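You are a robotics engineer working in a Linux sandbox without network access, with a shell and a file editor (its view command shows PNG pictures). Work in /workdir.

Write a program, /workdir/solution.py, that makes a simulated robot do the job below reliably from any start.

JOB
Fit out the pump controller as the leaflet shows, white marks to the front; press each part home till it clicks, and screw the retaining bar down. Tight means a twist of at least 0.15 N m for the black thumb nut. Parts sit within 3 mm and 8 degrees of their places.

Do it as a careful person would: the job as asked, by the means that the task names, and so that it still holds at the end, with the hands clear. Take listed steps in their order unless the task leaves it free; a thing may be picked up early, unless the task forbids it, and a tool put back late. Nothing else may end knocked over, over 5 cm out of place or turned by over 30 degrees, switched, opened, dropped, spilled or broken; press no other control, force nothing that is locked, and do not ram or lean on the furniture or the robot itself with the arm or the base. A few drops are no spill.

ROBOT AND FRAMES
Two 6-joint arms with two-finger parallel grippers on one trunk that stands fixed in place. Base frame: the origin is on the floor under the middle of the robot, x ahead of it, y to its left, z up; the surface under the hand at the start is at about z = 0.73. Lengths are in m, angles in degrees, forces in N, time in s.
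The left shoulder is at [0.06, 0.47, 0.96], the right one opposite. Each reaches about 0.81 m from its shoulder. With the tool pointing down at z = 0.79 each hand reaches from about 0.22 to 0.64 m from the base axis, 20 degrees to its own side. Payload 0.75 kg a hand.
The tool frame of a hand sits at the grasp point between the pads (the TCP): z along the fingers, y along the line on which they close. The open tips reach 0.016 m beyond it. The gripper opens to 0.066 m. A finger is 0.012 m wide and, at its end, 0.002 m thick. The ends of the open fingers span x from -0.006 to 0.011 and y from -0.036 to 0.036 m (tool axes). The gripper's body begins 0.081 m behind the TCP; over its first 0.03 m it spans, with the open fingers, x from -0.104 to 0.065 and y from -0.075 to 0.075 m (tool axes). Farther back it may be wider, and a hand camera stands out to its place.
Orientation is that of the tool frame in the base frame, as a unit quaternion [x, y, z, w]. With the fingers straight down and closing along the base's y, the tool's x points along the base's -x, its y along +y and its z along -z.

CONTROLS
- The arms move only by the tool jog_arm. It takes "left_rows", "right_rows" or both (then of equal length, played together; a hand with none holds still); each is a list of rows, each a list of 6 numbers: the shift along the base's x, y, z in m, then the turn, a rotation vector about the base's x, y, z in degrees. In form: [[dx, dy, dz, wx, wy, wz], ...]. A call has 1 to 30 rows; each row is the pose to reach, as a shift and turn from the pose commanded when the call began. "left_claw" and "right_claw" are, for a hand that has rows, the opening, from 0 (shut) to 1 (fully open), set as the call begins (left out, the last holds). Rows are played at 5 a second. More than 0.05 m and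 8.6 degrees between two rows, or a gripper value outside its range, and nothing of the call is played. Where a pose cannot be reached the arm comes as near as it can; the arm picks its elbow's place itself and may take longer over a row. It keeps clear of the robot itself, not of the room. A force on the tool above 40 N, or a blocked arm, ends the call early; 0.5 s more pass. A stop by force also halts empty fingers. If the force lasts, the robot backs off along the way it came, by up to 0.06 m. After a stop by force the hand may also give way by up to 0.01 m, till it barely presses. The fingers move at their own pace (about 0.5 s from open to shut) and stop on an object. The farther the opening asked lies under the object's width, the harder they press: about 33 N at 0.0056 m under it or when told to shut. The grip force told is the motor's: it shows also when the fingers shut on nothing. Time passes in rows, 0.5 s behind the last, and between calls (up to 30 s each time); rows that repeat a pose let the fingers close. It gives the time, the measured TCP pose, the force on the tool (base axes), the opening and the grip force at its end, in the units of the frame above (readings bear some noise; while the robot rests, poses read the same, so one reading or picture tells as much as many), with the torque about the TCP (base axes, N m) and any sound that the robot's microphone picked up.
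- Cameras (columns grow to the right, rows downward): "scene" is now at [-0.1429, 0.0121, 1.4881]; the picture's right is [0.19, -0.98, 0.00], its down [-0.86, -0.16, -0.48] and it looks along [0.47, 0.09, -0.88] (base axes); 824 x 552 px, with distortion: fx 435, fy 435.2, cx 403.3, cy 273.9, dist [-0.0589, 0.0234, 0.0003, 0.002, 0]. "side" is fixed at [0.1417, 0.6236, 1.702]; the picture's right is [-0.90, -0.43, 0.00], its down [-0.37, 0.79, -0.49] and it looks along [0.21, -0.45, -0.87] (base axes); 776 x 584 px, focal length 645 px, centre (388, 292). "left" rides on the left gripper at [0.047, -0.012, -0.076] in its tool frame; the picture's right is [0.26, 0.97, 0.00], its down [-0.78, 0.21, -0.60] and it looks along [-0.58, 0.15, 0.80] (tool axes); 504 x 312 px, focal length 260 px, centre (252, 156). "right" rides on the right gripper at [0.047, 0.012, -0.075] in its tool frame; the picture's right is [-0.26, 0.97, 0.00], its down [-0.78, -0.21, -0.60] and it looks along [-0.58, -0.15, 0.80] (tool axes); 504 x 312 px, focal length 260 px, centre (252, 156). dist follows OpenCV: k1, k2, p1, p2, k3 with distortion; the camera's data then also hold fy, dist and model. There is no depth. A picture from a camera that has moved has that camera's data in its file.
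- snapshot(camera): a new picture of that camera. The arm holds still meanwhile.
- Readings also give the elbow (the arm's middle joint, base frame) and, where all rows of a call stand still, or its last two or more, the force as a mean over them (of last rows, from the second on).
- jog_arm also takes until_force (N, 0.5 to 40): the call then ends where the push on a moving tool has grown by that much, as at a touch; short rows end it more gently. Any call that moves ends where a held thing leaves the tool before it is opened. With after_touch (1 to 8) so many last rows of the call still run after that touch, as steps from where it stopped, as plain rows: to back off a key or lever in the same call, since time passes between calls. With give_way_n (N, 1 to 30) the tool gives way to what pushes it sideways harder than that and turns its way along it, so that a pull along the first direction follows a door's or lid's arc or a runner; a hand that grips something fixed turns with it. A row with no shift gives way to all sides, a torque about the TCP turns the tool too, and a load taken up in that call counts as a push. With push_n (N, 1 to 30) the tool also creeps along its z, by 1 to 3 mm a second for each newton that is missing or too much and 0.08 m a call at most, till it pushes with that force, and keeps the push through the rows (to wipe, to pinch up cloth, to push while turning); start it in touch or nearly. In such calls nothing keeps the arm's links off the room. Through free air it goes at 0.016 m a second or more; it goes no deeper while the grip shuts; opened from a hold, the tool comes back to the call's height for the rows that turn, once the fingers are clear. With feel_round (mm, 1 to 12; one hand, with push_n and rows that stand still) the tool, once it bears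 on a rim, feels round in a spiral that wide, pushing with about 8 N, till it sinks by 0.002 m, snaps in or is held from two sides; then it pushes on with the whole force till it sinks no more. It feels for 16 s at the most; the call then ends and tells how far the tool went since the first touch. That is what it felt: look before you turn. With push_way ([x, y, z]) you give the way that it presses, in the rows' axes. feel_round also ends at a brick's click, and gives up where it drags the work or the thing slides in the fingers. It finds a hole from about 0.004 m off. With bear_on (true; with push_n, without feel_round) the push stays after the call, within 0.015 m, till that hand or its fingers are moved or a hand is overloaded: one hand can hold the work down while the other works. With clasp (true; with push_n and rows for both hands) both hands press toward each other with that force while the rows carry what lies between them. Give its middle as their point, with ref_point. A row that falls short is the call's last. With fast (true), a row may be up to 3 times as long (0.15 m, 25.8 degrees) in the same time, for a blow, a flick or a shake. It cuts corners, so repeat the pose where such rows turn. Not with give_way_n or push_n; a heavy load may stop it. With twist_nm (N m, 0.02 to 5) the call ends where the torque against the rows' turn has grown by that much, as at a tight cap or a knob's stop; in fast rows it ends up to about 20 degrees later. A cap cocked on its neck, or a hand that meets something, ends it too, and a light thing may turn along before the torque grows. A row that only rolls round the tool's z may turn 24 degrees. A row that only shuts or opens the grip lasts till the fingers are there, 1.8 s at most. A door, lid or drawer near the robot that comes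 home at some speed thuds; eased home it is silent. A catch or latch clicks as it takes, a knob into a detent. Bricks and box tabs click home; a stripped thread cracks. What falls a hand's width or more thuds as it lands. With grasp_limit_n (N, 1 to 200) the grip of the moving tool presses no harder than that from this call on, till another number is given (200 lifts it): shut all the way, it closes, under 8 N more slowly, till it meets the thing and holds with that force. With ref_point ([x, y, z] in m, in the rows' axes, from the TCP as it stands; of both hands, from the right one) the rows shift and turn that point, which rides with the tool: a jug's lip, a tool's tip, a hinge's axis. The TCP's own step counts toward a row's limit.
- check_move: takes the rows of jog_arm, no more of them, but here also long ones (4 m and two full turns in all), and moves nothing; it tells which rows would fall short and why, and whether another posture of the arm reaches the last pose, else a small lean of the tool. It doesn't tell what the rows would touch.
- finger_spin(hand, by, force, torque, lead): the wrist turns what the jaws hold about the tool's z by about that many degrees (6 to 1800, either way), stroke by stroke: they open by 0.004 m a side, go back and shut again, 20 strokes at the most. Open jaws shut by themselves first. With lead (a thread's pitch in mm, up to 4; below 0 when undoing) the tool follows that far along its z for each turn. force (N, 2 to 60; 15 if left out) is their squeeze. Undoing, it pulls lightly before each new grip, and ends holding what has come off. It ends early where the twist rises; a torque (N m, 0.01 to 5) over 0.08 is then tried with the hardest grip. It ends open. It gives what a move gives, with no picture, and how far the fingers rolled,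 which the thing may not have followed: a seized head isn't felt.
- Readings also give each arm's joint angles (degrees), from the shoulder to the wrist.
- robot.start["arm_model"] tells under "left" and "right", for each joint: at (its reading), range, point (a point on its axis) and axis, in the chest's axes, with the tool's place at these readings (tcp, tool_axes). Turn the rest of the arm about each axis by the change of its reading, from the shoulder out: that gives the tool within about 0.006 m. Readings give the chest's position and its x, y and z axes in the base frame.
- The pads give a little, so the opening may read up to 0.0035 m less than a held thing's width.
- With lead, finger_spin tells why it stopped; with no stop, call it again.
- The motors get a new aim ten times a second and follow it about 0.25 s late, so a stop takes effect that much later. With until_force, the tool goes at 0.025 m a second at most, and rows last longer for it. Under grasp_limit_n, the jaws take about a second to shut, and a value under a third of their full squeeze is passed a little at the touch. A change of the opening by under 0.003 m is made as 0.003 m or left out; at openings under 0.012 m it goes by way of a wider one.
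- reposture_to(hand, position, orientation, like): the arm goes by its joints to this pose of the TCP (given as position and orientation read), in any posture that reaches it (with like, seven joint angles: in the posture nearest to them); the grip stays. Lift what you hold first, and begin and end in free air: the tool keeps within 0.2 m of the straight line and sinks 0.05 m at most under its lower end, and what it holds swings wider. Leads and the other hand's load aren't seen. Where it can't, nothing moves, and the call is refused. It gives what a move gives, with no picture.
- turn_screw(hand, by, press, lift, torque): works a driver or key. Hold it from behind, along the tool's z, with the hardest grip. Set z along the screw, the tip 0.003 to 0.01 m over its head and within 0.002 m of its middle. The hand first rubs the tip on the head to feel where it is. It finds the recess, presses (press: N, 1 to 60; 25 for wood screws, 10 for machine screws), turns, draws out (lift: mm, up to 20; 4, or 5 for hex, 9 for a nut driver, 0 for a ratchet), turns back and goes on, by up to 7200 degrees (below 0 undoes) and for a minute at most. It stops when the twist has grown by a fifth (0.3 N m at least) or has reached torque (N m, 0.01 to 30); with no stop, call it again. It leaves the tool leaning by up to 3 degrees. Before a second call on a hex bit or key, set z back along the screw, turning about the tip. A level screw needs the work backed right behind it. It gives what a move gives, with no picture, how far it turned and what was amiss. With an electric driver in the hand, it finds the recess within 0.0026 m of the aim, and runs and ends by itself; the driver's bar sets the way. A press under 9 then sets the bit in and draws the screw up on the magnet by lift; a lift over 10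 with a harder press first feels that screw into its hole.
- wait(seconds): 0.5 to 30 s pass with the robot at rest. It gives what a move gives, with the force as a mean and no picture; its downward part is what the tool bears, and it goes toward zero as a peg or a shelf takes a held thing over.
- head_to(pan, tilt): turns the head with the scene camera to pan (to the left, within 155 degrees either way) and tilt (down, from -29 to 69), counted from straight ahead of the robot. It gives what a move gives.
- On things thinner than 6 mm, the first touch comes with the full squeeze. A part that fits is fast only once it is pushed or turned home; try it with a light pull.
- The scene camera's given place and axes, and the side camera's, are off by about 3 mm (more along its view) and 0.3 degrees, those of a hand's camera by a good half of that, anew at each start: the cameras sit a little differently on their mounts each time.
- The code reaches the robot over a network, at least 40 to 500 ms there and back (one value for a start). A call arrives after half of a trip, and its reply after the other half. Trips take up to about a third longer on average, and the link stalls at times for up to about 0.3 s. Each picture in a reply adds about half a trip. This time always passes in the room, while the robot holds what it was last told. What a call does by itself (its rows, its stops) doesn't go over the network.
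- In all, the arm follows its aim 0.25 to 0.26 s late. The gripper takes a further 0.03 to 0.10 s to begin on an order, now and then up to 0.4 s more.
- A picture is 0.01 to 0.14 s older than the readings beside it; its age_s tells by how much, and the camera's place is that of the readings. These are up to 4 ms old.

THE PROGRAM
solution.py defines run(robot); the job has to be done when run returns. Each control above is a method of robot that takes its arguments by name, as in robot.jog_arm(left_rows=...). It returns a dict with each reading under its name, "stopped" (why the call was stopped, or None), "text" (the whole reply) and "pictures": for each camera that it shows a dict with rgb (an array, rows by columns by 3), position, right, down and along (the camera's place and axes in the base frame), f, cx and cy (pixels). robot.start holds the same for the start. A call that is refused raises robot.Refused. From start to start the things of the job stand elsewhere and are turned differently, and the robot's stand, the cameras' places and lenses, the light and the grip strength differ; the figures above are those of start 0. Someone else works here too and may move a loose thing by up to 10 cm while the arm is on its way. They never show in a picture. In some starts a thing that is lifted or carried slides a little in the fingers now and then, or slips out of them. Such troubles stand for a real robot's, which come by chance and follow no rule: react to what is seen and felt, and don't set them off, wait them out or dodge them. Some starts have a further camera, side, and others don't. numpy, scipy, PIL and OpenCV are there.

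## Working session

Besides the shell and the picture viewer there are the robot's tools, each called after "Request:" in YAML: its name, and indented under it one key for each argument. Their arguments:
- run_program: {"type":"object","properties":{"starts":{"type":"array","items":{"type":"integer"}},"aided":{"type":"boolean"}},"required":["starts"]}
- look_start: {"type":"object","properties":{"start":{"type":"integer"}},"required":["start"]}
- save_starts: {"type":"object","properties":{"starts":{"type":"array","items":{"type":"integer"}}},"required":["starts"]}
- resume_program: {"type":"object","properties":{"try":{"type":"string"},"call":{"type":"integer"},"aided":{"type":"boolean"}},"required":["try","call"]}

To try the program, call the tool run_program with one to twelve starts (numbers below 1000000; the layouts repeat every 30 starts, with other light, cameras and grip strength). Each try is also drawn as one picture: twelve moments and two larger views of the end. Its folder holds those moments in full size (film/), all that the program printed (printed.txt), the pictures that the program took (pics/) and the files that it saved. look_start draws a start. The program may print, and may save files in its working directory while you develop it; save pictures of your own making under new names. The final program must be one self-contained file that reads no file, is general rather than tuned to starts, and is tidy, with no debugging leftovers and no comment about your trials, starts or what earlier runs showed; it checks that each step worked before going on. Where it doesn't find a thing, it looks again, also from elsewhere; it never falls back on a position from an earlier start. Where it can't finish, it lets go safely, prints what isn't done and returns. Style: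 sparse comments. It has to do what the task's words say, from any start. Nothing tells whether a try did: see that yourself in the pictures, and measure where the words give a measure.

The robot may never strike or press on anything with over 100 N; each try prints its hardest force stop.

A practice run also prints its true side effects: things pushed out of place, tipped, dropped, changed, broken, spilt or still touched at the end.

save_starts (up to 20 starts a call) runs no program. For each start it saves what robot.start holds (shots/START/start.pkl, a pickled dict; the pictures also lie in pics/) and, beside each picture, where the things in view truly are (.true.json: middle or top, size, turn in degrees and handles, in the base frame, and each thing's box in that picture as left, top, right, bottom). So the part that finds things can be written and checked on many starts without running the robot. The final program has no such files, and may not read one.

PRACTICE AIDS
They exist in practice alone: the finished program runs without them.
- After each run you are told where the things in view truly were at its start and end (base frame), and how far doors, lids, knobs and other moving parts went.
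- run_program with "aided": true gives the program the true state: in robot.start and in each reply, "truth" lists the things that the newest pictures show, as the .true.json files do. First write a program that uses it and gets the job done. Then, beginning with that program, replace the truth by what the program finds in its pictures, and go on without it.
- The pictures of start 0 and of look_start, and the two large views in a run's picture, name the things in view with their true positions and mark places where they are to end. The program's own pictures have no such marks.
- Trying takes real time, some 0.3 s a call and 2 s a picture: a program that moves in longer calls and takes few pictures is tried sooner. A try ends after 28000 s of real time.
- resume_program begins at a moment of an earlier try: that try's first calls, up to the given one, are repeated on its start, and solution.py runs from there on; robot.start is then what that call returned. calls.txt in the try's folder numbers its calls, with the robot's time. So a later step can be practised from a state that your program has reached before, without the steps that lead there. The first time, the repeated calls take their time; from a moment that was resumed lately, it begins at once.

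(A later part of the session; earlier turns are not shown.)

```bash
cd /workdir && cat src/parts.py src/solids.py
```

```text
PAD_X, TIP = 3.8 * MM, 15.15 * MM
UPRIGHT, ON_FRONT, ON_BACK, ON_LEFT, ON_RIGHT, ON_TOP = np.eye(3), rot(Y, -90), rot(Y, 90), rot(X, -90), rot(X, 90), rot(X, 180)


class Kind:
    """A part's shape in its seated axes, the faces it may rest on with their oddness, and the ways to grip it."""

    def __init__(self, solids, centre, faces, grips, depths, yaws=np.arange(0, 360, 15), lift=.03, spare=.011, seat_tilt=22, likenesses=(0,)):
        self.model, self.centre, self.faces, self.yaws = Model(solids), np.array(centre) * MM, faces, yaws
        self.lift, self.spare, self.seat_tilt, self.likenesses = lift, spare, seat_tilt, pose(R=rot(Z, likenesses))
        liking = np.array([3 if R is UPRIGHT else odd == 0 for R, odd in faces])
        self.liking = liking / liking.sum()
        self.skin = self.model.skin(6)
        self.radius = norm(self.skin - self.centre).max()
        self.grips, self.depths = grips, depths

    def holds(self):
        """Tool poses in the part's axes, with the width gripped and a cost for each."""
        poses, widths, costs = [], [], []
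        for axis, point, width, cost in self.grips:
            side, angle, depth = grid([-1, 1], np.arange(0, 360, 5), np.arange(len(self.depths)))
            y, z = np.outer(side, axis), rot(axis, angle) @ -Z
            T = pose(np.array(point) * MM, np.stack([np.cross(y, z), y, z], -1))
            T = T @ pose(np.outer(np.array(self.depths)[depth] * MM - TIP, Z) - PAD_X * X)
            free = self.model.distance(apply(T, hand_points((width + 4) * MM)), MM).min(-1) > 0
            poses += [T[free]]
            widths += [width * MM] * free.sum()
            costs += [cost + (depth[free] / (len(self.depths) - 1)) ** 2 * 2.5]
        return np.concatenate(poses), np.array(widths), np.concatenate(costs)

    def resting(self, R, place):
        """Poses turned by R with the centre over a place and the lowest point at its height."""
        corners = (self.model.corners - self.centre) @ np.swapaxes(R, -1, -2)
        return pose(place - R @ self.centre - corners[..., 2:].min(-2) * Z, R)


def plug_kind(colour):
    solids = [box(-7.7, 7.7, -15.35, 15.35, 0, 17.6, colour), prism(keyed(0, 0, 4, 9, 12.1), -8.2, 0, colour),
              box(-8, -5, -14, 14, 17, 18, WHITE, weight=.5)]
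    faces = [(ON_FRONT, 0), (UPRIGHT, .02), (ON_BACK, .04), (ON_TOP, .05), (ON_LEFT, .05), (ON_RIGHT, .05)]
    return Kind(solids, (0, 0, 7.5), faces, [(Y, (0, 0, 9.5), 31, 0), (X, (0, 0, 9.5), 16, .5)], (7, 5, 3))


def card_kind(colour):
    solids = [box(-49.9, 49.9, -1, 1, 0, 88.1, (27, 60, 42)), box(-30, 21.6, -6.8, 6.8, 85, 105.8, colour),
              box(-30.4, -20.8, -7.4, 7.4, 92.2, 106.8, WHITE)]
    grips = [(Y, (x, 0, 96), 14, cost) for x, cost in ((-4, 0), (-13, .5), (9, .5))] + [(X, (-4.4, 0, 99), 52, 6)]
    return Kind(solids, (-1, 0, 58), [(rot(X, 86.2), 0), (rot(X, -86.2), 0)], grips, (9, 6), lift=.075)


AMBER, STEEL = (185, 135, 60), (185, 185, 190)
RELAY = Kind([box(-10.2, 10.2, -13.75, 13.75, 5.1, 34.6, AMBER), box(-10.35, 10.35, -13.9, 13.9, 0, 5.1, BLACK),
              prism(keyed(0, 0, 6.1, 7, 10.1), -8.2, 0, METAL), box(-10.6, -5, -8, 8, 29, 35.2, WHITE, weight=.5)], (0, 0, 15),
             [(ON_FRONT, 0), (UPRIGHT, .02), (ON_BACK, .04), (ON_TOP, .05), (ON_LEFT, .05), (ON_RIGHT, .05)],
             [(Y, (0, 0, 18), 28, 0), (X, (0, 0, 18), 21, .5)], (8, 5.5, 3))
SUPPLY = Kind([box(-28.85, 28.85, -19.75, 19.75, 0, 44.6, STEEL), box(-18.8, 28, -19.4, 19.4, 44.6, 54.9, STEEL),
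               prism(keyed(0, 0, 20, 9, 12), -8.2, 0, BLACK), box(-29.2, -21, -12, 12, 29.9, 45.4, WHITE, weight=.5)], (0, 0, 24),
              [(ON_LEFT, 0), (UPRIGHT, .02), (ON_RIGHT, .02), (ON_FRONT, .05), (ON_BACK, .05), (ON_TOP, .05)],
              [(Y, (0, 0, 25), 40, 0), (X, (0, 0, 25), 58, 1)], (10, 6, 3))
BAR = Kind([box(-9, 9, -102, 102, 0, 8, (215, 215, 220))] + [prism(disc(0, y, 3.2, 8), -.05, 8.05, BLACK) for y in (-92, 92)], (0, 0, 4),
           [(UPRIGHT, 0), (ON_FRONT, .05)], [(X, (0, y, 4), 18, (y / 25) ** 2) for y in range(-64, 65, 16)], (4.5, 3), np.arange(0, 180, 5),
           spare=.005, seat_tilt=40, likenesses=(0, 180))
NUT = Kind([prism(disc(0, 0, 11.5, 20), 0, 13, (55, 55, 58)), prism(disc(0, 0, 2.7, 8), -.05, 13.05, (10, 10, 10))], (0, 0, 6.5),
           [(UPRIGHT, 0)], [(rot(Z, a) @ Y, (0, 0, 7.5), 23, 0) for a in range(0, 180, 15)], (5, 3), np.zeros(1), seat_tilt=6)


class Thing:
    """A part, where it belongs and what is known of where it is."""

    def __init__(self, name, kind, look, seat, stands=()):
        self.name, self.kind, self.look, self.seat, self.stands = name, kind, look, pose(np.array(seat) * MM), stands
        self.pose, self.rough, self.merit, self.ruled_out, self.done = None, True, 0, [], False

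    @property
    def centre(self):
        return apply(self.pose, self.kind.centre)


def kit():
    """The parts in the order of the leaflet."""
    rack = [pose(np.array([25, y, 0]) * MM, rot(Z, yaw)) for y in RACK_Y for yaw in (0, 180)]
    return ([Thing(name + ' plug', plug_kind(colour), name, (-55, y, RIM)) for (name, colour), y in zip(PLUGS.items(), (-75, -135))]
            + [Thing(name + ' relay', RELAY, 'amber', (x, -142, RIM)) for name, x in (('rear', 52.2), ('front', 0))]
            + [Thing('supply module', SUPPLY, 'steel', (28.1, -80, RIM))]
            + [Thing(name + ' card', card_kind(colour), 'card', (0, SLOT_Y[name], 26), rack) for name, colour in CARDS.items()]
            + [Thing('retaining bar', BAR, 'bar', (38, 64, POST_TOP + 8), [pose([-.105, .31, .0118])])]
            + [Thing(name + ' thumb nut', NUT, 'black', (x, y, POST_TOP + 8)) for name, (x, y) in zip(('left', 'right'), POSTS)])


class Solid:
    """The convex hull of some corners (mm); weight tells how much its edges count in a fit."""

    def __init__(self, corners, colour, weight=1.):
        self.corners, self.colour, self.weight = np.asarray(corners, float), np.array(colour, float), weight
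        hull = ConvexHull(self.corners)
        faces = hull.equations * [1, 1, 1, -1]
        kind = (faces[:, :3] @ faces[:, :3].T > .9999).argmax(1)
        self.planes = faces[np.unique(kind)]
        self.edges = [np.delete(s, k) for i, s in enumerate(hull.simplices) for k, j in enumerate(hull.neighbors[i])
                      if j > i and kind[i] != kind[j]]


def prism(outline, z0, z1, colour, weight=1.):
    return Solid([(x, y, z) for z in (z0, z1) for x, y in outline], colour, weight)


def oblong(x0, x1, y0, y1):
    return [(x0, y0), (x1, y0), (x1, y1), (x0, y1)]


def box(x0, x1, y0, y1, z0, z1, colour, weight=1.):
    return prism(oblong(x0, x1, y0, y1), z0, z1, colour, weight)


def disc(x, y, r, n):
    a = np.arange(n) * 2 * np.pi / n
    return np.c_[x + r * np.cos(a), y + r * np.sin(a)]


def ring(outer, inner, z0, z1, colour, weight=1.):
    return [prism([outer[i - 1], outer[i], inner[i], inner[i - 1]], z0, z1, colour, weight) for i in range(len(outer))]


class Model:
    """Solids given in mm, kept in m, with points along their edges."""

    def __init__(self, solids, spacing=1.5):
        self.solids = solids
        most = max(len(s.planes) for s in solids)
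        self.planes = np.array([np.vstack([s.planes] + [s.planes[:1]] * (most - len(s.planes))) for s in solids]) * [1, 1, 1, .001]
        self.low = np.array([s.corners.min(0) for s in solids]) / 1000
        self.high = np.array([s.corners.max(0) for s in solids]) / 1000
        self.colours = np.array([s.colour for s in solids])
        self.corners = np.vstack([s.corners for s in solids]) / 1000
        first = np.cumsum([0] + [len(s.corners) for s in solids])
        rows = []
        for k, s in enumerate(solids):
            for a, b in s.edges if s.weight else ():
                n = int(np.linalg.norm(s.corners[a] - s.corners[b]) / spacing)
                rows += [(a + first[k], b + first[k], (i + .5) / n, s.weight, k) for i in range(n)]
        rows = np.array(rows).reshape(-1, 5)
        self.ends, self.along, self.weights, self.owner = rows[:, :2].astype(int), rows[:, 2], rows[:, 3], rows[:, 4].astype(int)
        a, b = self.corners[self.ends[:, 0]], self.corners[self.ends[:, 1]]
        self.points, self.tangents = a + (b - a) * self.along[:, None], unit(b - a)

    def cast(self, origin, rays):
        """Distance, solid and face normal of the first thing each ray meets."""
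        depth, which, normal = np.full(len(rays), np.inf), np.full(len(rays), -1), np.zeros((len(rays), 3))
        step = 1 / np.where(np.abs(rays) < 1e-9, 1e-9, rays).astype('f4')
        near, far = np.float32(0), np.float32(np.inf)
        for k in range(3):
            a = np.outer(step[:, k], (self.low[:, k] - origin[k]).astype('f4'))
            b = np.outer(step[:, k], (self.high[:, k] - origin[k]).astype('f4'))
            near, far = np.maximum(near, np.minimum(a, b)), np.minimum(far, np.maximum(a, b))
        i, j = np.nonzero(near <= far)
        rate = np.einsum('nfk,nk->nf', self.planes[j, :, :3], rays[i])
        rate[np.abs(rate) < 1e-12] = 1e-12
        t = (self.planes[..., 3] - self.planes[..., :3] @ origin)[j] / rate
        enter = np.where(rate < 0, t, -np.inf)
        face, t0 = enter.argmax(1), enter.max(1)
        hit = np.flatnonzero((t0 < np.where(rate > 0, t, np.inf).min(1)) & (t0 > 0))
        hit = hit[np.argsort(-t0[hit])]
        depth[i[hit]], which[i[hit]], normal[i[hit]] = t0[hit], j[hit], self.planes[j[hit], face[hit], :3]
        return depth, which, normal

    def distance(self, points, within):
        """A lower bound of each point's distance to the model, below zero inside it."""
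        p = points.reshape(-1, 3)
        d = np.full(len(p), within)
        x, y, z = np.ascontiguousarray(p.T)
        for k in np.flatnonzero(np.all((self.low < p.max(0) + within) & (self.high > p.min(0) - within), 1)):
            low, high = self.low[k] - within, self.high[k] + within
            i = np.flatnonzero((z < high[2]) & (y > low[1]) & (y < high[1]) & (x > low[0]) & (x < high[0]))
            d[i] = np.minimum(d[i], (self.planes[k, :, :3] @ p[i].T - self.planes[k, :, 3:]).max(0))
        return d.reshape(points.shape[:-1])

    def skin(self, spacing):
        """Points about this far apart (mm) on the model's surface."""
        points = [self.corners]
        for s in self.solids:
            for a, b, c in s.corners[ConvexHull(s.corners).simplices]:
                n = int(max(norm(a - b), norm(b - c), norm(c - a)) / spacing * 2) + 1
                u, v = grid(np.arange(n + 1), np.arange(n + 1))
                points.append((a + np.outer(u, b - a) / n + np.outer(v, c - a) / n)[u + v <= n] * MM)
        points = np.vstack(points)
        points = points[self.distance(points, MM) > -.1 * MM]
        outermost = points[np.argsort(-norm(points - points.mean(0)))]
        return outermost[np.unique(np.floor(outermost / (spacing * MM)), axis=0, return_index=True)[1]]


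class Picture:
    def __init__(self, data):
        self.rgb = np.asarray(data['rgb'])[..., :3]
        self.told = pose(data['position'], Rotation.from_matrix(np.array([data['right'], data['down'], data['along']]).T).as_matrix())
        self.f = np.array([data['f'], data.get('fy', data['f'])])
        self.centre = np.array([data['cx'], data['cy']]) - .5
        self.dist = np.asarray(data.get('dist', np.zeros(5)), float)
        self.size = np.array(self.rgb.shape[1::-1])
        self.tone = cv2.GaussianBlur(np.sqrt(self.rgb.astype('f4') + 6) * 16, (0, 0), .6)
        self.hidden = np.zeros(self.rgb.shape[:2], bool)
        self.blurs = {}

    def blurred(self, width):
        if width not in self.blurs:
            self.blurs[width] = cv2.GaussianBlur(self.tone, (0, 0), width)
        return self.blurs[width]

    def cover(self, model, T, margin):
        """The pixels that a model takes up, widened by a margin."""
        mask = np.zeros(self.rgb.shape[:2], 'u1')
        for s in model.solids:
            px = np.clip(self.pixels(apply(T, s.corners * MM)), -2e4, 2e4)
            cv2.fillConvexPoly(mask, cv2.convexHull(np.rint(px * 16).astype('i4')), 1, shift=4)
        return cv2.dilate(mask, cv2.getStructuringElement(cv2.MORPH_ELLIPSE, (2 * margin + 1,) * 2)) > 0

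    def warp(self, u):
        k1, k2, p1, p2, k3 = self.dist
        x, y = u[..., 0], u[..., 1]
        r = np.minimum(x * x + y * y, 2.5)
        g = 1 + r * (k1 + r * (k2 + r * k3))
        return np.stack([x * g + 2 * p1 * x * y + p2 * (r + 2 * x * x), y * g + p1 * (r + 2 * y * y) + 2 * p2 * x * y], -1)

    def pixels(self, q):
        """Pixels of points given in the camera's own axes."""
        u = q[..., :2] / np.maximum(q[..., 2:], 1e-4)
        return (self.warp(u) if self.dist.any() else u) * self.f + self.centre

    def rays(self, px):
        goal = u = (np.asarray(px, float) - self.centre) / self.f
        for _ in range(8 * int(self.dist.any())):
            u = u + goal - self.warp(u)
        return unit(np.concatenate([u, np.ones_like(u[..., :1])], -1))

    def shows(self, px, margin=2):
        inside = np.all((px > margin) & (px < self.size - 1 - margin), -1)
        at = np.clip(np.rint(px), 0, self.size - 1).astype(int)
        return inside & ~self.hidden[at[..., 1], at[..., 0]]

    def sample(self, px, image=None):
        image = self.tone if image is None else image
        flat = np.asarray(px, 'f4').reshape(-1, 2)
        rows = np.vstack([flat, np.zeros((-len(flat) % 256 or 256, 2), 'f4')]).reshape(-1, 256, 2)
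        got = cv2.remap(image, rows, None, cv2.INTER_LINEAR, borderMode=cv2.BORDER_REPLICATE)
        return got.reshape(-1, *image.shape[2:])[:len(flat)].reshape(np.shape(px)[:-1] + image.shape[2:])


def trace(things, rays):
    """Casts camera rays at (model, pose in the camera) pairs: depth, colour, normal, thing."""
    depth, colour = np.full(len(rays), np.inf), np.full((len(rays), 3), np.nan)
    normal, thing = np.zeros((len(rays), 3)), np.full(len(rays), -1)
    for k, (model, T) in enumerate(things):
        d, which, n = model.cast(inv(T)[:3, 3], rays @ T[:3, :3])
        m = d < depth
        depth[m], colour[m], normal[m], thing[m] = d[m], model.colours[which[m]], n[m] @ T[:3, :3].T, k
    return depth, colour, normal, thing


class Outline:
    """The visible edge points of the first of some things, with the colour step across each."""

    def __init__(self, pic, things, most=900):
        model, T = things[0]
        q = apply(T, model.points)
        px = pic.pixels(q)
        way = pic.pixels(q + model.tangents @ T[:3, :3].T * .001) - px
        length = norm(way)
        i = np.flatnonzero((q[:, 2] > .02) & pic.shows(px, 3) & (length > 1e-3))
        share = np.cumsum(length[i] * np.sqrt(model.weights[i]))
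        if len(i) > 3 * most:
            i = i[np.unique(np.searchsorted(share, np.linspace(0, share[-1], 3 * most)))]
        across = way[i, ::-1] * [1, -1] / length[i, None]
        d, c, n, _ = (v.reshape(2, len(i), *v.shape[1:]) for v in trace(things, pic.rays(np.vstack([px[i] - .25 * across, px[i] + .25 * across]))))
        far = norm(q[i])
        slack = .0006 + far * .004
        seen = (d.min(0) > far - slack) & (d.min(0) < far + 2 * slack)
        step = np.sqrt(c[1] + 6) * 16 - np.sqrt(c[0] + 6) * 16
        same = norm(step) < 1
        seen &= ~(same & (np.sum(n[0] * n[1], 1) > .8))
        self.index, self.px, self.across = i[seen], px[i][seen], across[seen]
        self.step, self.crease = np.nan_to_num(step[seen]), same[seen]
        self.points = model.points[self.index]
        self.weights = model.weights[self.index] * np.where(self.crease, .4, 1.)

    def response(self, slope):
        """How well colour slopes (points, ..., 3) suit the expected steps; hue counts more than brightness."""
        trust = np.clip((norm(self.step) - 25) / 50, 0, .9).reshape((-1,) + (1,) * (slope.ndim - 2))
        signed = np.einsum('n...c,nc->n...', slope, unit(self.step - .7 * self.step.mean(1, keepdims=True) + 1e-6))
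        return trust * np.maximum(signed, 0) + (1 - trust) * norm(slope)

    def peaks(self, pic, span):
        """Offsets across each edge point at which the picture has an edge, and their strengths."""
        s = np.arange(-span - 1.5, span + 1.6, .5)
        at = self.px[:, None] + s[:, None] * self.across[:, None]
        v = pic.sample(at)
        r = self.response(v[:, 3:] - v[:, :-3]) * pic.shows(at[:, 3:], 0) * pic.shows(at[:, :-3], 0)
        a, b, c = r[:, :-2], r[:, 1:-1], r[:, 2:]
        top = (b > a) & (b >= c) & (b > 5)
        offset = (s[3:] + s[:-3])[1:-1] / 2 + .25 * (a - c) / np.minimum(a - 2 * b + c, -1e-6) * top
        return offset, top * b ** 2 / (b ** 2 + 18 ** 2)


def pull(offset, strength, shift, width):
    """The offset that each edge point is drawn to, and how firmly."""
    w = strength ** 2 * np.exp(-.5 * ((offset - shift[:, None]) / width) ** 2)
    total = w.sum(1)
    return (w * offset).sum(1) / (total + 1e-9), total / (total + .15)


def edge_rates(pic, T, outline):
    """Change of each edge point's offset with a twist of the thing."""
    moved = pic.pixels(apply(T @ screw(np.eye(6) * 1e-5), outline.points)) - pic.pixels(apply(T, outline.points))
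    return np.einsum('knc,nc->nk', moved, outline.across) / 1e-5


def search(pic, things, spread, keep=1):
    """Poses of the first thing, within a covariance, at which its edges roughly suit the picture."""
    T = things[0][1]
    edges = Outline(pic, things, most=110)
    if len(edges.px) < 12:
        return [T]
    root = np.linalg.cholesky(spread)
    J = edge_rates(pic, T, edges) @ root
    sizes, ways = np.linalg.eigh(J.T @ J / len(J))
    sizes = np.sqrt(np.maximum(sizes, 1e-6))
    best, reach = np.zeros((1, 6)), np.full(6, 1.2)
    for blur in (4, 2.4, 1.4)[int(np.sum(sizes.max() < np.array([8, 3]))):]:
        count = int(np.clip(np.prod(1 + 2 * reach * sizes / blur) * 4, 200, 14000 if len(best) == 1 else 3000))
        u = np.repeat(best, count // len(best), 0)
        u = np.vstack([best, u + rng.normal(size=u.shape) * reach * np.clip(sizes / blur * 2, .3, 1)])
        score = []
        for some in np.array_split(u, len(u) // 1000 + 1):
            px = pic.pixels(apply(T @ screw(some @ (root @ ways).T), edges.points)).transpose(1, 0, 2)
            step = edges.across[:, None] * blur
            r = edges.response(pic.sample(px + step, pic.blurred(blur)) - pic.sample(px - step, pic.blurred(blur)))
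            score.append(edges.weights @ np.where(pic.shows(px), r / (r + 25), .15) / edges.weights.sum())
        score, chosen = np.concatenate(score) - .002 * norm(u) ** 2, []
        for _ in range(keep if blur < 2 else 3 * keep):
            chosen.append(u[score.argmax()])
            score[norm((u - chosen[-1]) * sizes) < 1.5 * blur] -= 1
        best, reach = np.array(chosen), np.minimum(reach, blur / sizes * .7)
    return list(T @ screw(best @ (root @ ways).T))


class Fit:
    """A thing's pose in a camera, drawn to the picture's edges from `start` and held by a guess and its covariance."""

    def __init__(self, pic, things, spread, start=None, spans=(4, 2.5, 2), edges_of=Outline):
        model, guess = things[0]
        self.pose, self.score, self.length, self.knowledge = guess if start is None else start, 0, 0, np.zeros((6, 6))
        for span in spans:
            edges = edges_of(pic, [(model, self.pose)] + things[1:])
            if len(edges.px) < 12:
                self.score = 0
                break
            offset, strength = edges.peaks(pic, span)
            J, away, d = edge_rates(pic, self.pose, edges), unscrew(inv(guess) @ self.pose), np.zeros(6)
            self.length = len(np.unique(np.rint(edges.px / 4), axis=0)) * 3
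            weights = edges.weights * min(self.length / 5, 150) / len(J)
            for width in np.geomspace(span / 1.5, max(.7, span / 4), 5):
                drawn, firm = pull(offset, strength, J @ d, width)
                self.knowledge, push = J.T @ (J * (firm * weights)[:, None]), J.T @ (firm * weights * drawn)
                d = np.linalg.solve(self.knowledge + inv(spread), push - np.linalg.solve(spread, away))
            self.pose = self.pose @ screw(d)
            self.score = pull(offset, strength, J @ d, .7)[1] @ weights / weights.sum()
        away = unscrew(inv(guess) @ self.pose)
        self.surprise = away @ np.linalg.solve(spread, away)
        self.noise = inv(self.knowledge + inv(doubt(100, 30)))
        self.measured = self.pose @ screw(self.noise @ np.linalg.solve(spread, away))


def best_fit(pic, things, spread, keep=2):
    fits = [Fit(pic, things, spread, start) for start in search(pic, things, spread, keep) + [None]]
    return max(fits, key=lambda f: f.score - .002 * f.surprise)
```

```bash
cd /workdir && cat src/find.py src/base.py
```

```text
FIXED = Model(fixed_solids())
TABLE_Z = .73


def find_frame(pic):
    """The frame's pose in the base frame and how well it fits, from a picture of the scene camera."""
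    x, y = np.meshgrid(np.arange(.1, .9, .004), np.arange(-.7, .7, .004), indexing='ij')
    px = pic.pixels(apply(inv(pic.told), np.stack([x, y, x * 0 + TABLE_Z + .034], -1)))
    r, g, b = np.moveaxis(pic.sample(px, pic.rgb).astype('f4'), -1, 0)
    green = ((g > 1.25 * r + 4) & (g > 1.12 * b + 4) & pic.shows(px)).astype('f4')
    u, v = np.meshgrid(*[np.arange(-.2, .201, .004)] * 2, indexing='ij')
    guesses = []
    for yaw in range(-45, 46, 5):
        out = (np.abs(np.stack([u, v], -1) @ rot(Z, yaw)[:2, :2]) - [.075, .165]).max(-1)
        match = cv2.filter2D(green, -1, (1. * (out < .02) - 2 * (out < .02) * (out > 0)).astype('f4'), borderType=cv2.BORDER_CONSTANT)
        guesses.append((match.max(), yaw, x.flat[match.argmax()], y.flat[match.argmax()]))
    fits = [best_fit(pic, [(FIXED, inv(pic.told) @ pose([x, y, TABLE_Z + .01], rot(Z, yaw)))], doubt([15, 15, 5], [.3, .3, 3]))
            for _, yaw, x, y in sorted(guesses)[-2:]]
    fit = max(fits, key=lambda f: f.score)
    T = pic.told @ fit.pose
    return pose(T[:3, 3], rot(Z, np.arctan2(T[1, 0], T[0, 0]) / DEG)), fit.score


def seen_from(camera, things):
    return [(model, inv(camera) @ T) for model, T in things]


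class Map:
    """A placed picture seen from above, to find where it shows more than the known things."""
    CELL = 2 * MM

    def __init__(self, pic):
        x, y = np.meshgrid(np.arange(-.24, .21, self.CELL), np.arange(-.56, .56, self.CELL), indexing='ij')
        self.pic, self.points = pic, np.stack([x, y, x * 0 + .012], -1)
        q = apply(inv(pic.place), self.points)
        self.px = pic.pixels(q)
        shown = pic.shows(self.px) & (q[..., 2] > .02)
        due = np.zeros(q.shape, 'f4')
        due[shown] = np.nan_to_num(np.vstack([trace([(FIXED, inv(pic.place))], rays)[1] for rays in np.array_split(unit(q[shown]), 8)]))
        tone = np.log(pic.sample(self.px, cv2.GaussianBlur(pic.rgb.astype('f4'), (0, 0), .7)) + 20) - pic.cast
        self.strange = shown * np.clip(norm(tone - np.log(due + 20)) / .5 - 1, 0, .3)
        for colour in BLUE, TABLE, GREEN:
            ground = cv2.erode(np.all(due == colour, -1).astype('u1'), np.ones((3, 3))) > 0
            if ground.any():
                off = tone - np.median(tone[ground], 0)
                around = np.where(ground[..., None], off, rng.normal(size=tone.shape) * .3)
                off -= (cv2.medianBlur(np.clip(around * 128 + 128, 0, 255).astype('u1'), 61) - 128.) / 128
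                light = off.mean(-1)
                self.strange[ground] = np.clip(np.hypot(norm(off - light[..., None]) / .11, light / .28) - .6, 0, 1)[ground]
        self.strange[(np.abs(y - .064) < .11) & (np.abs(x - .03) < .11)] *= .3
        r, g, b = np.moveaxis(tone, -1, 0)
        green, amber, dark, pale = (np.clip(value + .5, 0, 1) for value in (
            (g - np.maximum(r, b) - .18) / .15, (r - b - .6) / .25, (4.7 - tone.max(-1)) / .2, (.27 - np.abs(r - b - .03)) / .15))
        plain = pale * (1 - green)
        self.looks = {'green': (green, 9, .5), 'amber': (amber, 11, .3), 'grey': (plain * (1 - dark), 9, 1.2),
                      'steel': ((1 - green) * (1 - amber) * (1 - .3 * dark), 26, .2), 'black': (dark * plain, 8, 1.2),
                      'card': (1 - plain * (1 - dark), 38, .3), 'bar': (plain * (1 - dark), 60, 0)}

    def blobs(self, look, known):
        """The likeliest places of a part with this look."""
        share, radius, apart = self.looks[look]
        share = share * self.strange
        for model, T in known:
            share = share * (self.pic.sample(self.px, self.pic.cover(model, inv(self.pic.place) @ T, 2).astype('u1')) == 0)
        inner, outer = (cv2.GaussianBlur(share.astype('f4'), (0, 0), k * radius * MM / self.CELL) for k in (.55, 1.4))
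        match = (inner - apart * outer) * np.clip(1.2 - (np.abs(self.points[..., :2] - [-.03, 0]) - [.165, .44]).max(-1) / .1, .3, 1)
        tops = np.flatnonzero((match > .06) & (match == cv2.dilate(match, np.ones((radius + 1,) * 2))))
        return self.points.reshape(-1, 3)[tops[np.argsort(-match.flat[tops])]]


GROUND = Model(fixed_solids()[:5])


def colour_cast(pic, things):
    """How much brighter each colour of the picture is than that of the model, as a logarithm."""
    px = np.c_[tuple(grid(*[np.linspace(4, n - 5, 40) for n in pic.size]))]
    px = px[pic.shows(px)]
    due = trace(seen_from(pic.place, things), pic.rays(px))[1]
    ground = np.all(due == BLUE, 1) | np.all(due == GREEN, 1)
    return np.median(np.log((pic.sample(px, pic.rgb)[ground] + 20.) / (due[ground] + 20)), 0) if ground.sum() > 25 else np.zeros(3)


def at_centre(kind, T, shift, turn):
    """A covariance in a part's own axes from deviations along and about the board's axes at its centre."""
    return carried(inv(T) @ pose(apply(T, kind.centre)), doubt(shift, turn))


def grounded(kind, T, eye):
    """The pose moved along the line of sight until the part touches the fixed things."""
    poses = shifted(T, np.outer(np.arange(-15, 15, .25) * MM, unit(apply(T, kind.centre) - eye)))
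    touching = FIXED.distance(apply(poses, kind.skin), MM).min(1) < -.1 * MM
    return poses[touching.argmax() if touching.any() else -1]


def colour_match(pic, things):
    """How far the visible surfaces of the first thing have their colours, whatever the shading."""
    model, T = things[0]
    px = np.argwhere(pic.cover(model, T, 0) & ~pic.hidden)[:, ::-1]
    px = px[::len(px) // 900 + 1]
    _, due, _, thing = trace(things, pic.rays(px))
    px, due = px[thing == 0], due[thing == 0]
    if len(px) < 20:
        return 0
    off = np.log(pic.sample(px, pic.rgb) + 20.) - pic.cast - np.log(due + 20)
    light = off.mean(1)
    _, which, counts = np.unique(due, axis=0, return_inverse=True, return_counts=True)
    return np.average(np.exp(-.5 * (norm(off - light[:, None]) / .25) ** 2 - .5 * ((light + .15) / .5) ** 4), weights=counts[which.ravel()] ** -.6)


def rest_fit(pic, kind, T, others):
    """The fit of a part near a pose, lying as flat as that or leaning on something."""
    def fit_near(T, shift, turn, spans, odd):
        things = seen_from(pic.place, [(kind.model, T)] + others)
        fit = Fit(pic, things, at_centre(kind, T, shift, turn) + carried(inv(T), pic.spread), spans=spans)
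        fit.on_board, fit.colour = pic.place @ fit.pose, colour_match(pic, [(kind.model, fit.pose)] + things[1:])
        sunk = -FIXED.distance(apply(fit.on_board, kind.skin), MM).min() / MM
        fit.merit = fit.score + .5 * fit.colour - .003 * fit.surprise - odd - .04 * np.clip(sunk - 1, 0, 5)
        return fit

    flat, free = fit_near(T, [3, 3, .3], [.5, .5, 10], (7, 4, 2.5, 2), 0), fit_near(T, 3, [7, 7, 10], (7, 4, 2.5), 0)
    leaning = fit_near(grounded(kind, free.on_board, pic.place[:3, 3]), [2, 2, .3], 4, (3, 2), .04)
    return max(flat, leaning, key=lambda f: f.merit)


def locate(pic, kind, point, others):
    """The best fit of a part that is seen about at a point, in any of its resting poses."""
    camera = inv(pic.place)
    place = np.r_[point[:2], max(.5 - GROUND.cast(np.r_[point[:2], .5], -Z[None])[0][0], -.01)]
    blur = float(np.clip(np.round(.0018 * pic.f[0] / norm(apply(camera, place))), 2, 4))
    shifts = np.c_[tuple(grid(*[np.arange(-7, 8) * np.clip(kind.radius / 15, .002, .004)] * 2, [0]))]
    guesses = []
    for R, odd in kind.faces:
        poses = kind.resting(rot(Z, kind.yaws) @ R, place)
        sight = pic.place[:3, 3] - place
        for T in shifted(poses, sight * [1, 1, 0] * (apply(poses[0], kind.centre)[2] - point[2]) / sight[2]):
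            edges = Outline(pic, seen_from(pic.place, [(kind.model, T), (GROUND, pose())]), most=60)
            if len(edges.px) > 20:
                px = pic.pixels(apply(camera @ T, edges.points)[:, None] + shifts @ camera[:3, :3].T)
                step = edges.across[:, None] * blur
                r = edges.response(pic.sample(px + step, pic.blurred(blur)) - pic.sample(px - step, pic.blurred(blur)))
                score = edges.weights @ np.where(pic.shows(px), r / (r + 25), .15) / edges.weights.sum()
                guesses.append((score.max() - odd / 2, odd, shifted(T, shifts[score.argmax()])))
    fits = [(rest_fit(pic, kind, T, others), odd) for _, odd, T in sorted(guesses, key=lambda g: -g[0])[:10]]
    return max(fits, key=lambda f: f[0].merit - f[1], default=[None])[0]


def read_rack(pic, cards):
    """Gives each card the place in the rack, and the way round, whose colours suit it best."""
    stands = cards[0].stands
    suits = np.array([[max(colour_match(pic, seen_from(pic.place, [(card.kind.model, T @ pose(R=rot(X, lean))), (FIXED, pose())]
                                                       + [(card.kind.model, S) for S in stands[::2] if gap_between(S, T)[0] > 1]))
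                           for lean in (-1.5, 1.5)) for T in stands] for card in cards]).reshape(len(cards), -1, 2)
    for card, slot in zip(*linear_sum_assignment(-suits.max(2))):
        cards[card].pose = stands[2 * slot + suits[card, slot].argmax()]


PARK = {'left': pose([.27, .44, 1.08], DOWN), 'right': pose([.25, -.56, 1.08], DOWN)}
BODY = Model([box(-300, 180, -700, 700, 600, 835, BLACK, 0)] + [prism(disc(60, y, 95, 8), 835, 985, BLACK, 0) for y in (-470, 470)]
             + [box(-300, 180, -700, 700, 600, 601, BLACK)])
AROUND = Model([box(210, 450, 0, 460, -10, 260, WHITE), box(205, 450, -310, 0, -10, 125, WHITE, 0),
                box(215, 450, -700, -310, -10, 50, WHITE, 0), box(-600, 600, 600, 700, -10, 900, WHITE, 0)])
LEANS = np.unique((lambda az, lean, roll: rot(Z, az) @ rot(Y, lean) @ rot(Z, roll - az) @ DOWN)(
    *grid(np.arange(0, 360, 30), [0, 15, 30, 45], np.arange(0, 360, 22.5))).round(9), axis=0)


def steep(T):
    """Low where the hand's camera looks straight down."""
    return 100 * (T[:, :3, :3] @ unit([-.3, 0, 1]))[:, 2]


class Bench:
    """The two arms and what is known of the things on the board."""

    def __init__(self, robot):
        self.robot, self.base, self.things = robot, pose(), kit()
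        self.arms = {hand: Arm(robot, hand) for hand in HANDS}
        self.busy = None

    def known(self, but=None):
        return [(t.kind.model, t.pose) for t in self.things if t.pose is not None and t is not but]

    def scenery(self, but=None):
        held = [(arm.thing.kind.model, arm.tool @ arm.grasp) for arm in self.arms.values() if arm.thing not in (None, but)]
        return [(FIXED, pose())] + self.known(but) + held

    def room(self, but=None):
        return Room([(FIXED, pose()), (AROUND, pose()), (BODY, self.base)] + self.known(but))

    def set_up(self):
        for hand, arm in self.arms.items():
            arm.reposture(solve(hand, PARK[hand]))
        for pan, tilt in (self.robot.start['head pan, tilt'], (0, 52), (25, 55), (-25, 55)):
            self.robot.head_to(pan=pan, tilt=tilt)
            frame, score = find_frame(Picture(self.robot.snapshot(camera='scene')['pictures']['scene']))
            if score > .4:
                break
        else:
            raise Trouble('the controller frame was not found')
        self.base = inv(frame)
        for hand, arm in self.arms.items():
            arm.sense = Sense(hand, self.base, arm.sense.mount)
        pic = self.overview()
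        read_rack(pic, [t for t in self.things if t.look == 'card'])
        self.seek(pic, self.things)

    def overview(self):
        """A picture from the head, with both arms out of the way."""
        self.use(None)
        pic = Picture(self.robot.snapshot(camera='scene')['pictures']['scene'])
        fit = best_fit(pic, [(FIXED, inv(self.base @ pic.told))], carried(self.base @ pic.told, doubt(4, .4)))
        pic.place, pic.spread = inv(fit.pose), doubt(.5, .1)
        pic.hidden = pic.cover(BODY, inv(pic.place) @ self.base, 0)
        pic.cast = colour_cast(pic, self.scenery())
        return pic

    def use(self, arm):
        """Parks the other arm; at its first use an arm takes its bearings from the frame."""
        if self.busy not in (None, arm):
            self.busy.travel(self.base @ PARK[self.busy.hand], self.room())
        self.busy = arm
        if arm and len(arm.sense.seen) < 2:
            side = 1 if arm.hand == 'left' else -1
            for point, distance in ((-.04, .14 * side, .05), .15), ((-.06, .17 * side, .03), .11):
                self.view(arm, np.array(point), distance, margin=.025)
                self.look(arm)

    def look(self, arm):
        """A picture from the hand, placed on the board by the fixed things that it shows."""
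        pic = arm.snap()
        fit = best_fit(pic, seen_from(pic.place, self.scenery()), pic.spread)
        pic.placed = fit.score > .42 and fit.length > 250 and fit.surprise < 25
        if pic.placed:
            arm.sense.learn(arm.q, inv(fit.measured), fit.noise)
            pic.place, pic.spread = arm.tool @ arm.sense.mount, inv(inv(pic.spread) + fit.knowledge)
        pic.fit, pic.cast = fit, colour_cast(pic, self.scenery())
        return pic

    def view(self, arm, point, distance, wish=steep, margin=.012):
        """Goes to where the hand's camera sees a point between the finger tips."""
        T = pose(point - distance * (LEANS @ [-.15, 0, 1]), LEANS)
        T = T[arm.slack(T) > 3]
        cost = np.abs(arm.sense.joints(T) - arm.q).max(1) / DEG * .3 + wish(T)
        room = self.room()
        for some in np.array_split(T[np.argsort(cost)], len(T) // 20 + 1):
            for goal in some[arm.clearance(some, room, load=arm.load, within=margin + MM) > margin] if len(some) else ():
                return arm.travel(goal, room)
        raise Trouble('the %s hand cannot look there' % arm.hand)

    def nearest_arm(self, point):
        """The arm in use, unless the other is much nearer."""
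        return min(self.arms.values(), key=lambda arm: max(norm(apply(self.base, SHOULDER[arm.hand]) - point), .62) - .02 * (arm is self.busy))

    def seek(self, pic, things):
        """Gives the missing ones of these things a rough pose if the picture shows them."""
        plan = Map(pic)
        for thing in sorted((t for t in things if t.pose is None), key=lambda t: (t.look == 'grey', -t.kind.radius)):
            fits = (rest_fit(pic, thing.kind, T, self.scenery()) for T in thing.stands[:1] if thing.look == 'bar')
            places = [p for p in plan.blobs(thing.look, self.known()) if all(norm(p - q) > .015 for q in thing.ruled_out)][:4]
            for fit in itertools.chain(fits, (locate(pic, thing.kind, p, self.scenery()) for p in places)):
                if fit and fit.merit > .72:
                    thing.pose, thing.rough = fit.on_board, True
                    break

    def confirm(self, pic, thing):
        """Fits a thing anew in a near picture; tells whether it is there."""
        others = self.scenery(thing)
        fit = rest_fit(pic, thing.kind, thing.pose, others)
        if not thing.stands and (thing.rough or fit.merit < thing.merit - .15):
            fit = max(fit, locate(pic, thing.kind, thing.centre, others) or fit, key=lambda f: f.merit)
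        self.last_fit = fit
        if fit.merit > .62:
            thing.pose, thing.rough, thing.merit = fit.on_board, False, fit.merit
        return fit.merit > .62

    def inspect(self, thing):
        """Looks at a roughly known thing from near by, and at others in the same picture."""
        arm = self.nearest_arm(thing.centre)
        self.use(arm)
        self.view(arm, thing.centre, .06 + 1.1 * thing.kind.radius)
        pic = self.look(arm)
        for other in self.things:
            if other is not thing and other.pose is not None and other.rough and not other.stands:
                q = apply(inv(pic.place) @ other.pose, other.kind.skin)
                if norm(q).max() < .2 and pic.shows(pic.pixels(q)).all():
                    self.confirm(pic, other)
        if not self.confirm(pic, thing):
            thing.ruled_out.append(thing.centre * [1, 1, 0] + Z * .012)
            thing.pose = None
            self.seek(pic, [thing])

    def find(self, thing):
        """Makes sure where a thing is, looking from the head and from the hands as needed."""
        lookouts = [None] + [np.array([x, y, 0]) for y in (-.3, -.1, .1, .3) for x in (-.11, .04)] + [None]
        for _ in range(25):
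            if thing.pose is not None:
                if not thing.rough:
                    thing.ruled_out = []
                    return
                self.inspect(thing)
            elif lookouts:
                point = lookouts.pop(0)
                if point is None:
                    self.seek(self.overview(), self.things)
                else:
                    arm = self.nearest_arm(point)
                    self.use(arm)
                    self.view(arm, point, .18)
                    self.seek(self.look(arm), [thing])
        raise Trouble('it was not found')
```

```bash
cd /workdir && cat src/plan.py src/work.py x/dev.py x/e1.py
```

```text
BACK_OFF, REGRASP = .045, 5


class Planner:
    """Chooses holds and places to set a thing down, so that it gets from where it is to its seat."""

    def __init__(self, bench, thing):
        self.thing, self.kind, self.room, self.arms = thing, thing.kind, bench.room(thing), list(bench.arms.values())
        self.holds, self.widths, self.costs = self.kind.holds
        self.holder = next((arm for arm in self.arms if arm.thing is thing), None)
        if self.holder:
            self.holds = np.concatenate([self.holds, [inv(self.holder.grasp)]])
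            self.widths, self.costs = np.r_[self.widths, self.holder.width], np.r_[self.costs, 0]

    def places(self, count):
        """Free poses in which the thing can rest."""
        stands = np.reshape([T for T in self.thing.stands if self.room.clearance(apply(T, self.kind.centre)[None]) > .003], (-1, 4, 4))
        if self.thing.look == 'card':
            return stands
        R = np.array([R for R, _ in self.kind.faces])[rng.choice(len(self.kind.faces), 8 * count, p=self.kind.liking)]
        T = self.kind.resting(rot(Z, rng.uniform(0, 360, len(R))) @ R, rng.uniform([-.165, -.41, 0], [.11, .41, 0], (len(R), 3)))
        T = T[np.all(np.abs(apply(T, self.kind.model.corners)[..., :2] - [-.03, 0]) < [.16, .435], (1, 2))]
        shadow = apply(T, self.kind.skin[::3]) * [1.15, 1.15, 0] - apply(T, self.kind.centre[None]) * [.15, .15, 0]
        return np.concatenate([stands, T[self.room.headroom(shadow, 1)[0] > -MM][:count]])

    def rate(self, P, useful, usual_tilt):
        """What each hold of each arm costs at some poses of the thing."""
        costs = np.full((len(P), 2, len(self.holds)), np.inf, 'f4')
        tilt = np.arccos(np.clip(-P[:, 2, :3] @ self.holds[:, :3, 2].T, -1, 1)) / DEG
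        for width in np.unique(self.widths):
            pairs = np.argwhere((tilt < 62) & (self.widths == width) & useful)
            points = hand_points(min(width + self.kind.spare, OPEN), *EDGES).astype('f4')
            for some in np.array_split(pairs, len(pairs) // 3000 + 1):
                T = P[some[:, 0]] @ self.holds[some[:, 1]]
                near, wide = self.room.headroom(apply(T.astype('f4'), points), 0, 1)
                free = (near > 1.2 * MM) & (self.room.headroom(apply(T, np.outer([-.14, -.2], Z)), 2)[0] > .035)
                (i, j), T = some[free].T, T[free]
                cost = 3 * MM / near[free] + 1.5 * (wide[free] < MM) + self.costs[j] / 2 + (tilt[i, j] / usual_tilt) ** 2
                for k, arm in enumerate(self.arms):
                    slack = arm.slack(np.stack([T, shifted(T, -BACK_OFF * T[:, :3, 2]), shifted(T, self.kind.lift * Z)])).min(0)
                    costs[i, k, j] = np.where(slack > 1, cost + 8 / (np.abs(slack) + 1), np.inf)
        return costs

    def next_step(self):
        """The arm, its hold and its width, the pose to bring the thing to, and whether that is the seat."""
        goals = self.thing.seat @ self.kind.likenesses
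        first, last = self.rate((pose() if self.holder else self.thing.pose)[None], True, 50), self.rate(goals, True, self.kind.seat_tilt)
        if self.holder:
            first[:] = np.inf
            first[0, self.arms.index(self.holder), -1] = 0
        useful = np.isfinite(np.concatenate([first, last])).any((0, 1))
        for count, holds, enough in (0, useful, 7), (700, useful, 19), (1500, True, np.inf):
            P = np.concatenate([[pose()], goals, self.places(count)])
            costs = np.concatenate([first, last, self.rate(P[1 + len(goals):], holds, 50)])
            if self.holder:
                costs[:, 1 - self.arms.index(self.holder), -1] = np.inf
            total, rows, columns = cheapest(costs.reshape(len(P), -1), 1 + len(goals))
            self.report = count, total, [(p <= len(goals), P[p]) for p in rows], columns, 0
            if total < enough:
                arm, hold = divmod(columns[0], len(self.holds))
                return self.arms[arm], self.holds[hold], self.widths[hold], P[rows[0]], rows[0] <= len(goals)
        raise Trouble('no way to bring it to its place was found')


def cheapest(costs, spots):
    """The cheapest way from row 0 to one of the rows before `spots`, setting down three times at most: cost, rows, columns."""
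    best, holding, stages = (np.inf, [], []), costs[0], []
    for regrasps in range(4 if len(costs) > spots else 1):
        stages.append((holding, (holding + costs).min(1)))
        p = 1 + stages[-1][1][1:spots].argmin()
        if stages[-1][1][p] < best[0]:
            rows, columns = [p], []
            for k in range(regrasps, -1, -1):
                columns.insert(0, (stages[k][0] + costs[rows[0]]).argmin())
                if k:
                    rows.insert(0, spots + (stages[k - 1][1][spots:] + costs[spots:, columns[0]]).argmin())
            best = stages[-1][1][p], rows, columns
        holding = (stages[-1][1][spots:, None] + costs[spots:]).min(0, initial=np.inf) + REGRASP
    return best


def backed(T, distance):
    return shifted(T, -distance * T[:3, 2])


class Handler(Bench):
    """Picks things up and sets them down."""

    def pick(self, arm, thing, hold, width):
        """Grips and lifts a thing; where it is not as expected, only what is known of it changes."""
        self.use(arm)
        planned, gap = thing.pose, min(width + thing.kind.spare, OPEN)
        arm.travel(backed(planned @ hold, BACK_OFF), self.room(), claw=max(gap, .05))
        if not self.confirm(self.look(arm), thing):
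            thing.pose = None
            return
        if gap_between(planned @ hold, thing.pose @ hold)[0] > 6 or gap_between(planned, thing.pose)[1] > 6:
            return
        T = thing.pose @ hold
        arm.glide(backed(T, .022), claw=gap)
        arm.settle(backed(T, .022), 1.5, 2)
        arm.glide(T, step=6)
        arm.settle(T, 1.5, 1)
        off = unscrew(inv(T) @ arm.tool)
        arm.claw(0)
        if not -5 * MM < arm.gap - width < 1.5 * MM:
            self.let_go(arm, thing, gap)
            return
        arm.thing, arm.grasp, arm.width, thing.pose = thing, inv(hold @ screw(off * [1, 0, 1, 0, 1, 0])), width, None
        arm.glide(shifted(arm.tool, Z * thing.kind.lift))
        self.study(arm)

    def study(self, arm):
        """Measures how the thing sits in the fingers; tells by how far (mm) it has moved in them."""
        thing, before = arm.thing, arm.grasp
        pic = self.look(arm)
        things = [(thing.kind.model, inv(arm.sense.mount) @ before)] + seen_from(pic.place, self.scenery(thing))
        pads = inv(before) @ pose([PAD_X, 0, .01])
        firm = Fit(pic, things, carried(pads, doubt([.6, .4, .6], [.7, .8, .7])), spans=(5, 3, 2))
        loose = best_fit(pic, things, carried(pads, doubt([4, .5, 4], [2, 9, 2])))
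        fit = self.last_fit = firm if firm.score - .003 * firm.surprise > loose.score - .05 else loose
        self.both = firm, loose
        if arm.gap < arm.width - 7 * MM:
            arm.thing = None
            raise Lost()
        arm.grasp = arm.sense.mount @ fit.pose
        return norm(apply(arm.grasp, thing.kind.model.corners) - apply(before, thing.kind.model.corners)).max() / MM

    def let_go(self, arm, thing, gap):
        """Opens the fingers, backs off and looks where the thing is now."""
        arm.claw(gap)
        if arm.thing:
            arm.thing, thing.pose = None, arm.tool @ arm.grasp
        arm.glide(backed(arm.tool, BACK_OFF))
        if not self.confirm(self.look(arm), thing):
            thing.pose = None

    def set_down(self, arm, P):
        thing = arm.thing
        arm.travel(shifted(P, Z * thing.kind.lift) @ inv(arm.grasp), self.room())
        if self.study(arm) > 3:
            return
        T = P @ inv(arm.grasp)
        arm.glide(shifted(T, Z * .005))
        arm.settle(shifted(T, Z * .005), 1.2, 2)
        arm.glide(shifted(T, -Z * .0015), step=2.5)
        self.let_go(arm, thing, min(arm.width + thing.kind.spare, OPEN))
import pickle, time, traceback, base64, zlib, copy
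np.set_printoptions(suppress=True,linewidth=200,precision=2)
class Spy:
    def __init__(s, r): s.r=r; s.start=r.start; s.Refused=r.Refused; s.calls=[]; s.lastpic=None; s.n0=0; s.truth=r.start.get('truth')
    @property
    def n(s): return s.n0+len(s.calls)
    def __getattr__(s, n):
        def f(**k):
            try: a=getattr(s.r,n)(**k)
            except s.r.Refused as e:
                s.calls.append((n,k,{'refused':str(e)})); log('REFUSED',n,str(e)[:150]); raise
            if n=='snapshot': s.lastpic=dict(a['pictures'][k['camera']],cam=k['camera'])
            if 'truth' in a: s.truth=a['truth']
            s.calls.append((n,k,{x:v for x,v in a.items() if x not in('pictures','truth')}))
            if a.get('stopped'): log('stopped',a['stopped'])
            return a
        return f
D=type('D',(),{})(); D.lines=[]; D.pics=[]; D.points={}; D.extra=[]
def log(*a):
    D.lines.append('%4d %4.0f '%(D.spy.n,time.time()-D.t0)+' '.join(('%.2f'%x if isinstance(x,(float,np.floating)) else str(x)) for x in a))
def tw(A,B): return np.round(unscrew(inv(A)@B)/np.r_[[MM]*3,[DEG]*3],1)
def err(A,B): return np.round(np.r_[(B-A)[:3,3]/MM,turn_between(A,B)/DEG],1)
def state(b):
    return dict(n=D.spy.n,base=b.base,busy=b.busy and b.busy.hand,
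      things=[{k:v for k,v in vars(t).items() if k not in('kind','stands')} for t in b.things],
      arms={h:dict({k:v for k,v in vars(a).items() if k not in('robot','sense','thing','reply')},sense=vars(a.sense),thing=a.thing and b.things.index(a.thing)) for h,a in b.arms.items()})
def checkpoint(b,tag):
    D.points[D.spy.n]=(tag,pickle.dumps(state(b))); log('## point',tag)
def restore(cls,spy,blob):
    s=pickle.loads(zlib.decompress(base64.b64decode(blob))); b=cls.__new__(cls); b.robot=spy; b.base=s['base']; b.things=kit(); b.arms={}; spy.n0=s['n']
    for t,v in zip(b.things,s['things']): v.pop('seat',0) if t.look!='amber' else 0; vars(t).update(v)
    for h,v in s['arms'].items():
        a=Arm.__new__(Arm); vars(a).update(v); a.robot=spy; a.sense=Sense.__new__(Sense); vars(a.sense).update(v['sense']); a.thing=None if v['thing'] is None else b.things[v['thing']]; a.reply=spy.start; b.arms[h]=a
    b.busy=b.arms.get(s['busy']); return b
def wrap(cls,name,after):
    f=getattr(cls,name)
    def g(self,*a,**k):
        r=f(self,*a,**k); after(self,r,*a,**k); return r
    setattr(cls,name,g)
def keep(b,pic,arm=None):
    d=dict(D.spy.lastpic); d['rgb']=cv2.imencode('.jpg',np.ascontiguousarray(d['rgb'][...,2::-1]),[1,96,cv2.IMWRITE_JPEG_SAMPLING_FACTOR,cv2.IMWRITE_JPEG_SAMPLING_FACTOR_444])[1]
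    D.pics.append(dict(d,n=D.spy.n,place=pic.place,spread=pic.spread,cast=pic.cast,mount=arm and arm.sense.mount,gap=arm and arm.gap,tag='',show=[],poses=[t.pose for t in b.things],base=b.base))
def a_look(b,pic,arm):
    keep(b,pic,arm); f=pic.fit
    if not pic.placed or f.surprise>12: log('  look p%d'%(len(D.pics)-1),pic.placed,f.score,f.length,f.surprise)
def a_confirm(b,ok,pic,t):
    f=b.last_fit; D.pics[-1]['show'].append((b.things.index(t),f.on_board)); D.pics[-1]['tag']+=' conf'
    log('  confirm p%d'%(len(D.pics)-1),t.name,ok,f.score,f.colour,f.merit,np.round(apply(f.on_board,t.kind.centre)/MM,1),'up',f.on_board[2,:3].round(2))
def a_study(b,moved,arm):
    f,l=b.both; D.pics[-1]['show'].append((b.things.index(arm.thing),D.pics[-1]['place']@b.last_fit.pose)); D.pics[-1]['tag']+=' study'
    log('  study p%d'%(len(D.pics)-1),'firm' if b.last_fit is f else 'LOOSE',f.score,f.surprise,l.score,'moved',moved,'loose-firm',tw(f.pose,l.pose),'gap %.1f'%(arm.gap/MM))
def a_plan(p,r):
    count,total,path,grips,it=p.report; H=len(p.holds); prev=p.thing.pose; d=[]
    for (seat,T),g in zip(path,grips):
        h=p.holds[g%H]; tl=lambda A:-1 if A is None else np.arccos(-(A@h)[2,2])/DEG
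        d.append('%s w%.0f c%.1f %.0f>%.0f(%s)'%('LR'[g//H],p.widths[g%H]/MM,p.costs[g%H],tl(prev),tl(T),'seat' if seat else '%d,%d %s'%(T[0,3]/MM,T[1,3]/MM,'up' if T[2,2]>.9 else 'ly'))); prev=T
    log('plan',p.thing.name,count,total,*d)
wrap(Bench,'look',a_look); wrap(Bench,'overview',lambda b,pic:keep(b,pic)); wrap(Bench,'confirm',a_confirm); wrap(Handler,'study',a_study); wrap(Planner,'next_step',a_plan)
BLOB=None
def begin(robot,cls):
    D.spy=Spy(robot); D.t0=time.time()
    if BLOB: return restore(cls,D.spy,BLOB)
    b=cls(D.spy); b.set_up(); log('set up',b.base[:3,3],[t.name for t in b.things if t.pose is None]); return b
def end():
    open('log.txt','w').write('\n'.join(D.lines)+'\n')
    pickle.dump(dict(pics=D.pics,points=D.points,calls=D.spy.calls,n0=D.spy.n0,extra=D.extra),open('dev.pkl','wb'))
    print(D.spy.n,'calls',round(time.time()-D.t0),'s')
def ready(b,t):
    for k in range(12):
        try:
            if not any(a.thing for a in b.arms.values()): b.find(t)
            arm,hold,width,P,seat=Planner(b,t).next_step()
            if not arm.thing: b.pick(arm,t,hold,width); log('picked',arm.thing is not None,arm.gap/MM,arm.grip)
            elif not seat: b.set_down(arm,P)
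            else: return arm
        except Lost: log('LOST')
def run(robot):
    try:
        b=begin(robot,Handler)
        for t in b.things:
            if not t.stands: b.find(t)
        checkpoint(b,'surveyed')
        for t in b.things[:1]:
            arm=ready(b,t); checkpoint(b,'ready '+t.name)
            above=shifted(t.seat,Z*.014)
            arm.travel(shifted(above,Z*.01)@inv(arm.grasp),b.room()); b.study(arm)
            arm.glide(above@inv(arm.grasp)); b.study(arm)
            for k in range(3):
                log('err',err(above,arm.tool@arm.grasp)); arm.settle(above@inv(arm.grasp),.4,1,(1,1,.3))
            b.study(arm); log('err',err(above,arm.tool@arm.grasp))
            checkpoint(b,'above '+t.name)
            for z in (10,7,4,0,-6,-12,-20,-30):
                goal=arm.sense.joints(shifted(t.seat,Z*z*MM)@inv(arm.grasp))
                arm.follow([goal],step=2)
                log(z,err(t.seat,arm.tool@arm.grasp),arm.force,arm.torque,((arm.aim-arm.q)/DEG).round(2),[l for l in arm.reply['text'].split('\n') if 'sound' in l or 'click' in l])
            log(arm.reply['text'])
            b.study(arm)
    except Exception: log(traceback.format_exc())
    end()
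```

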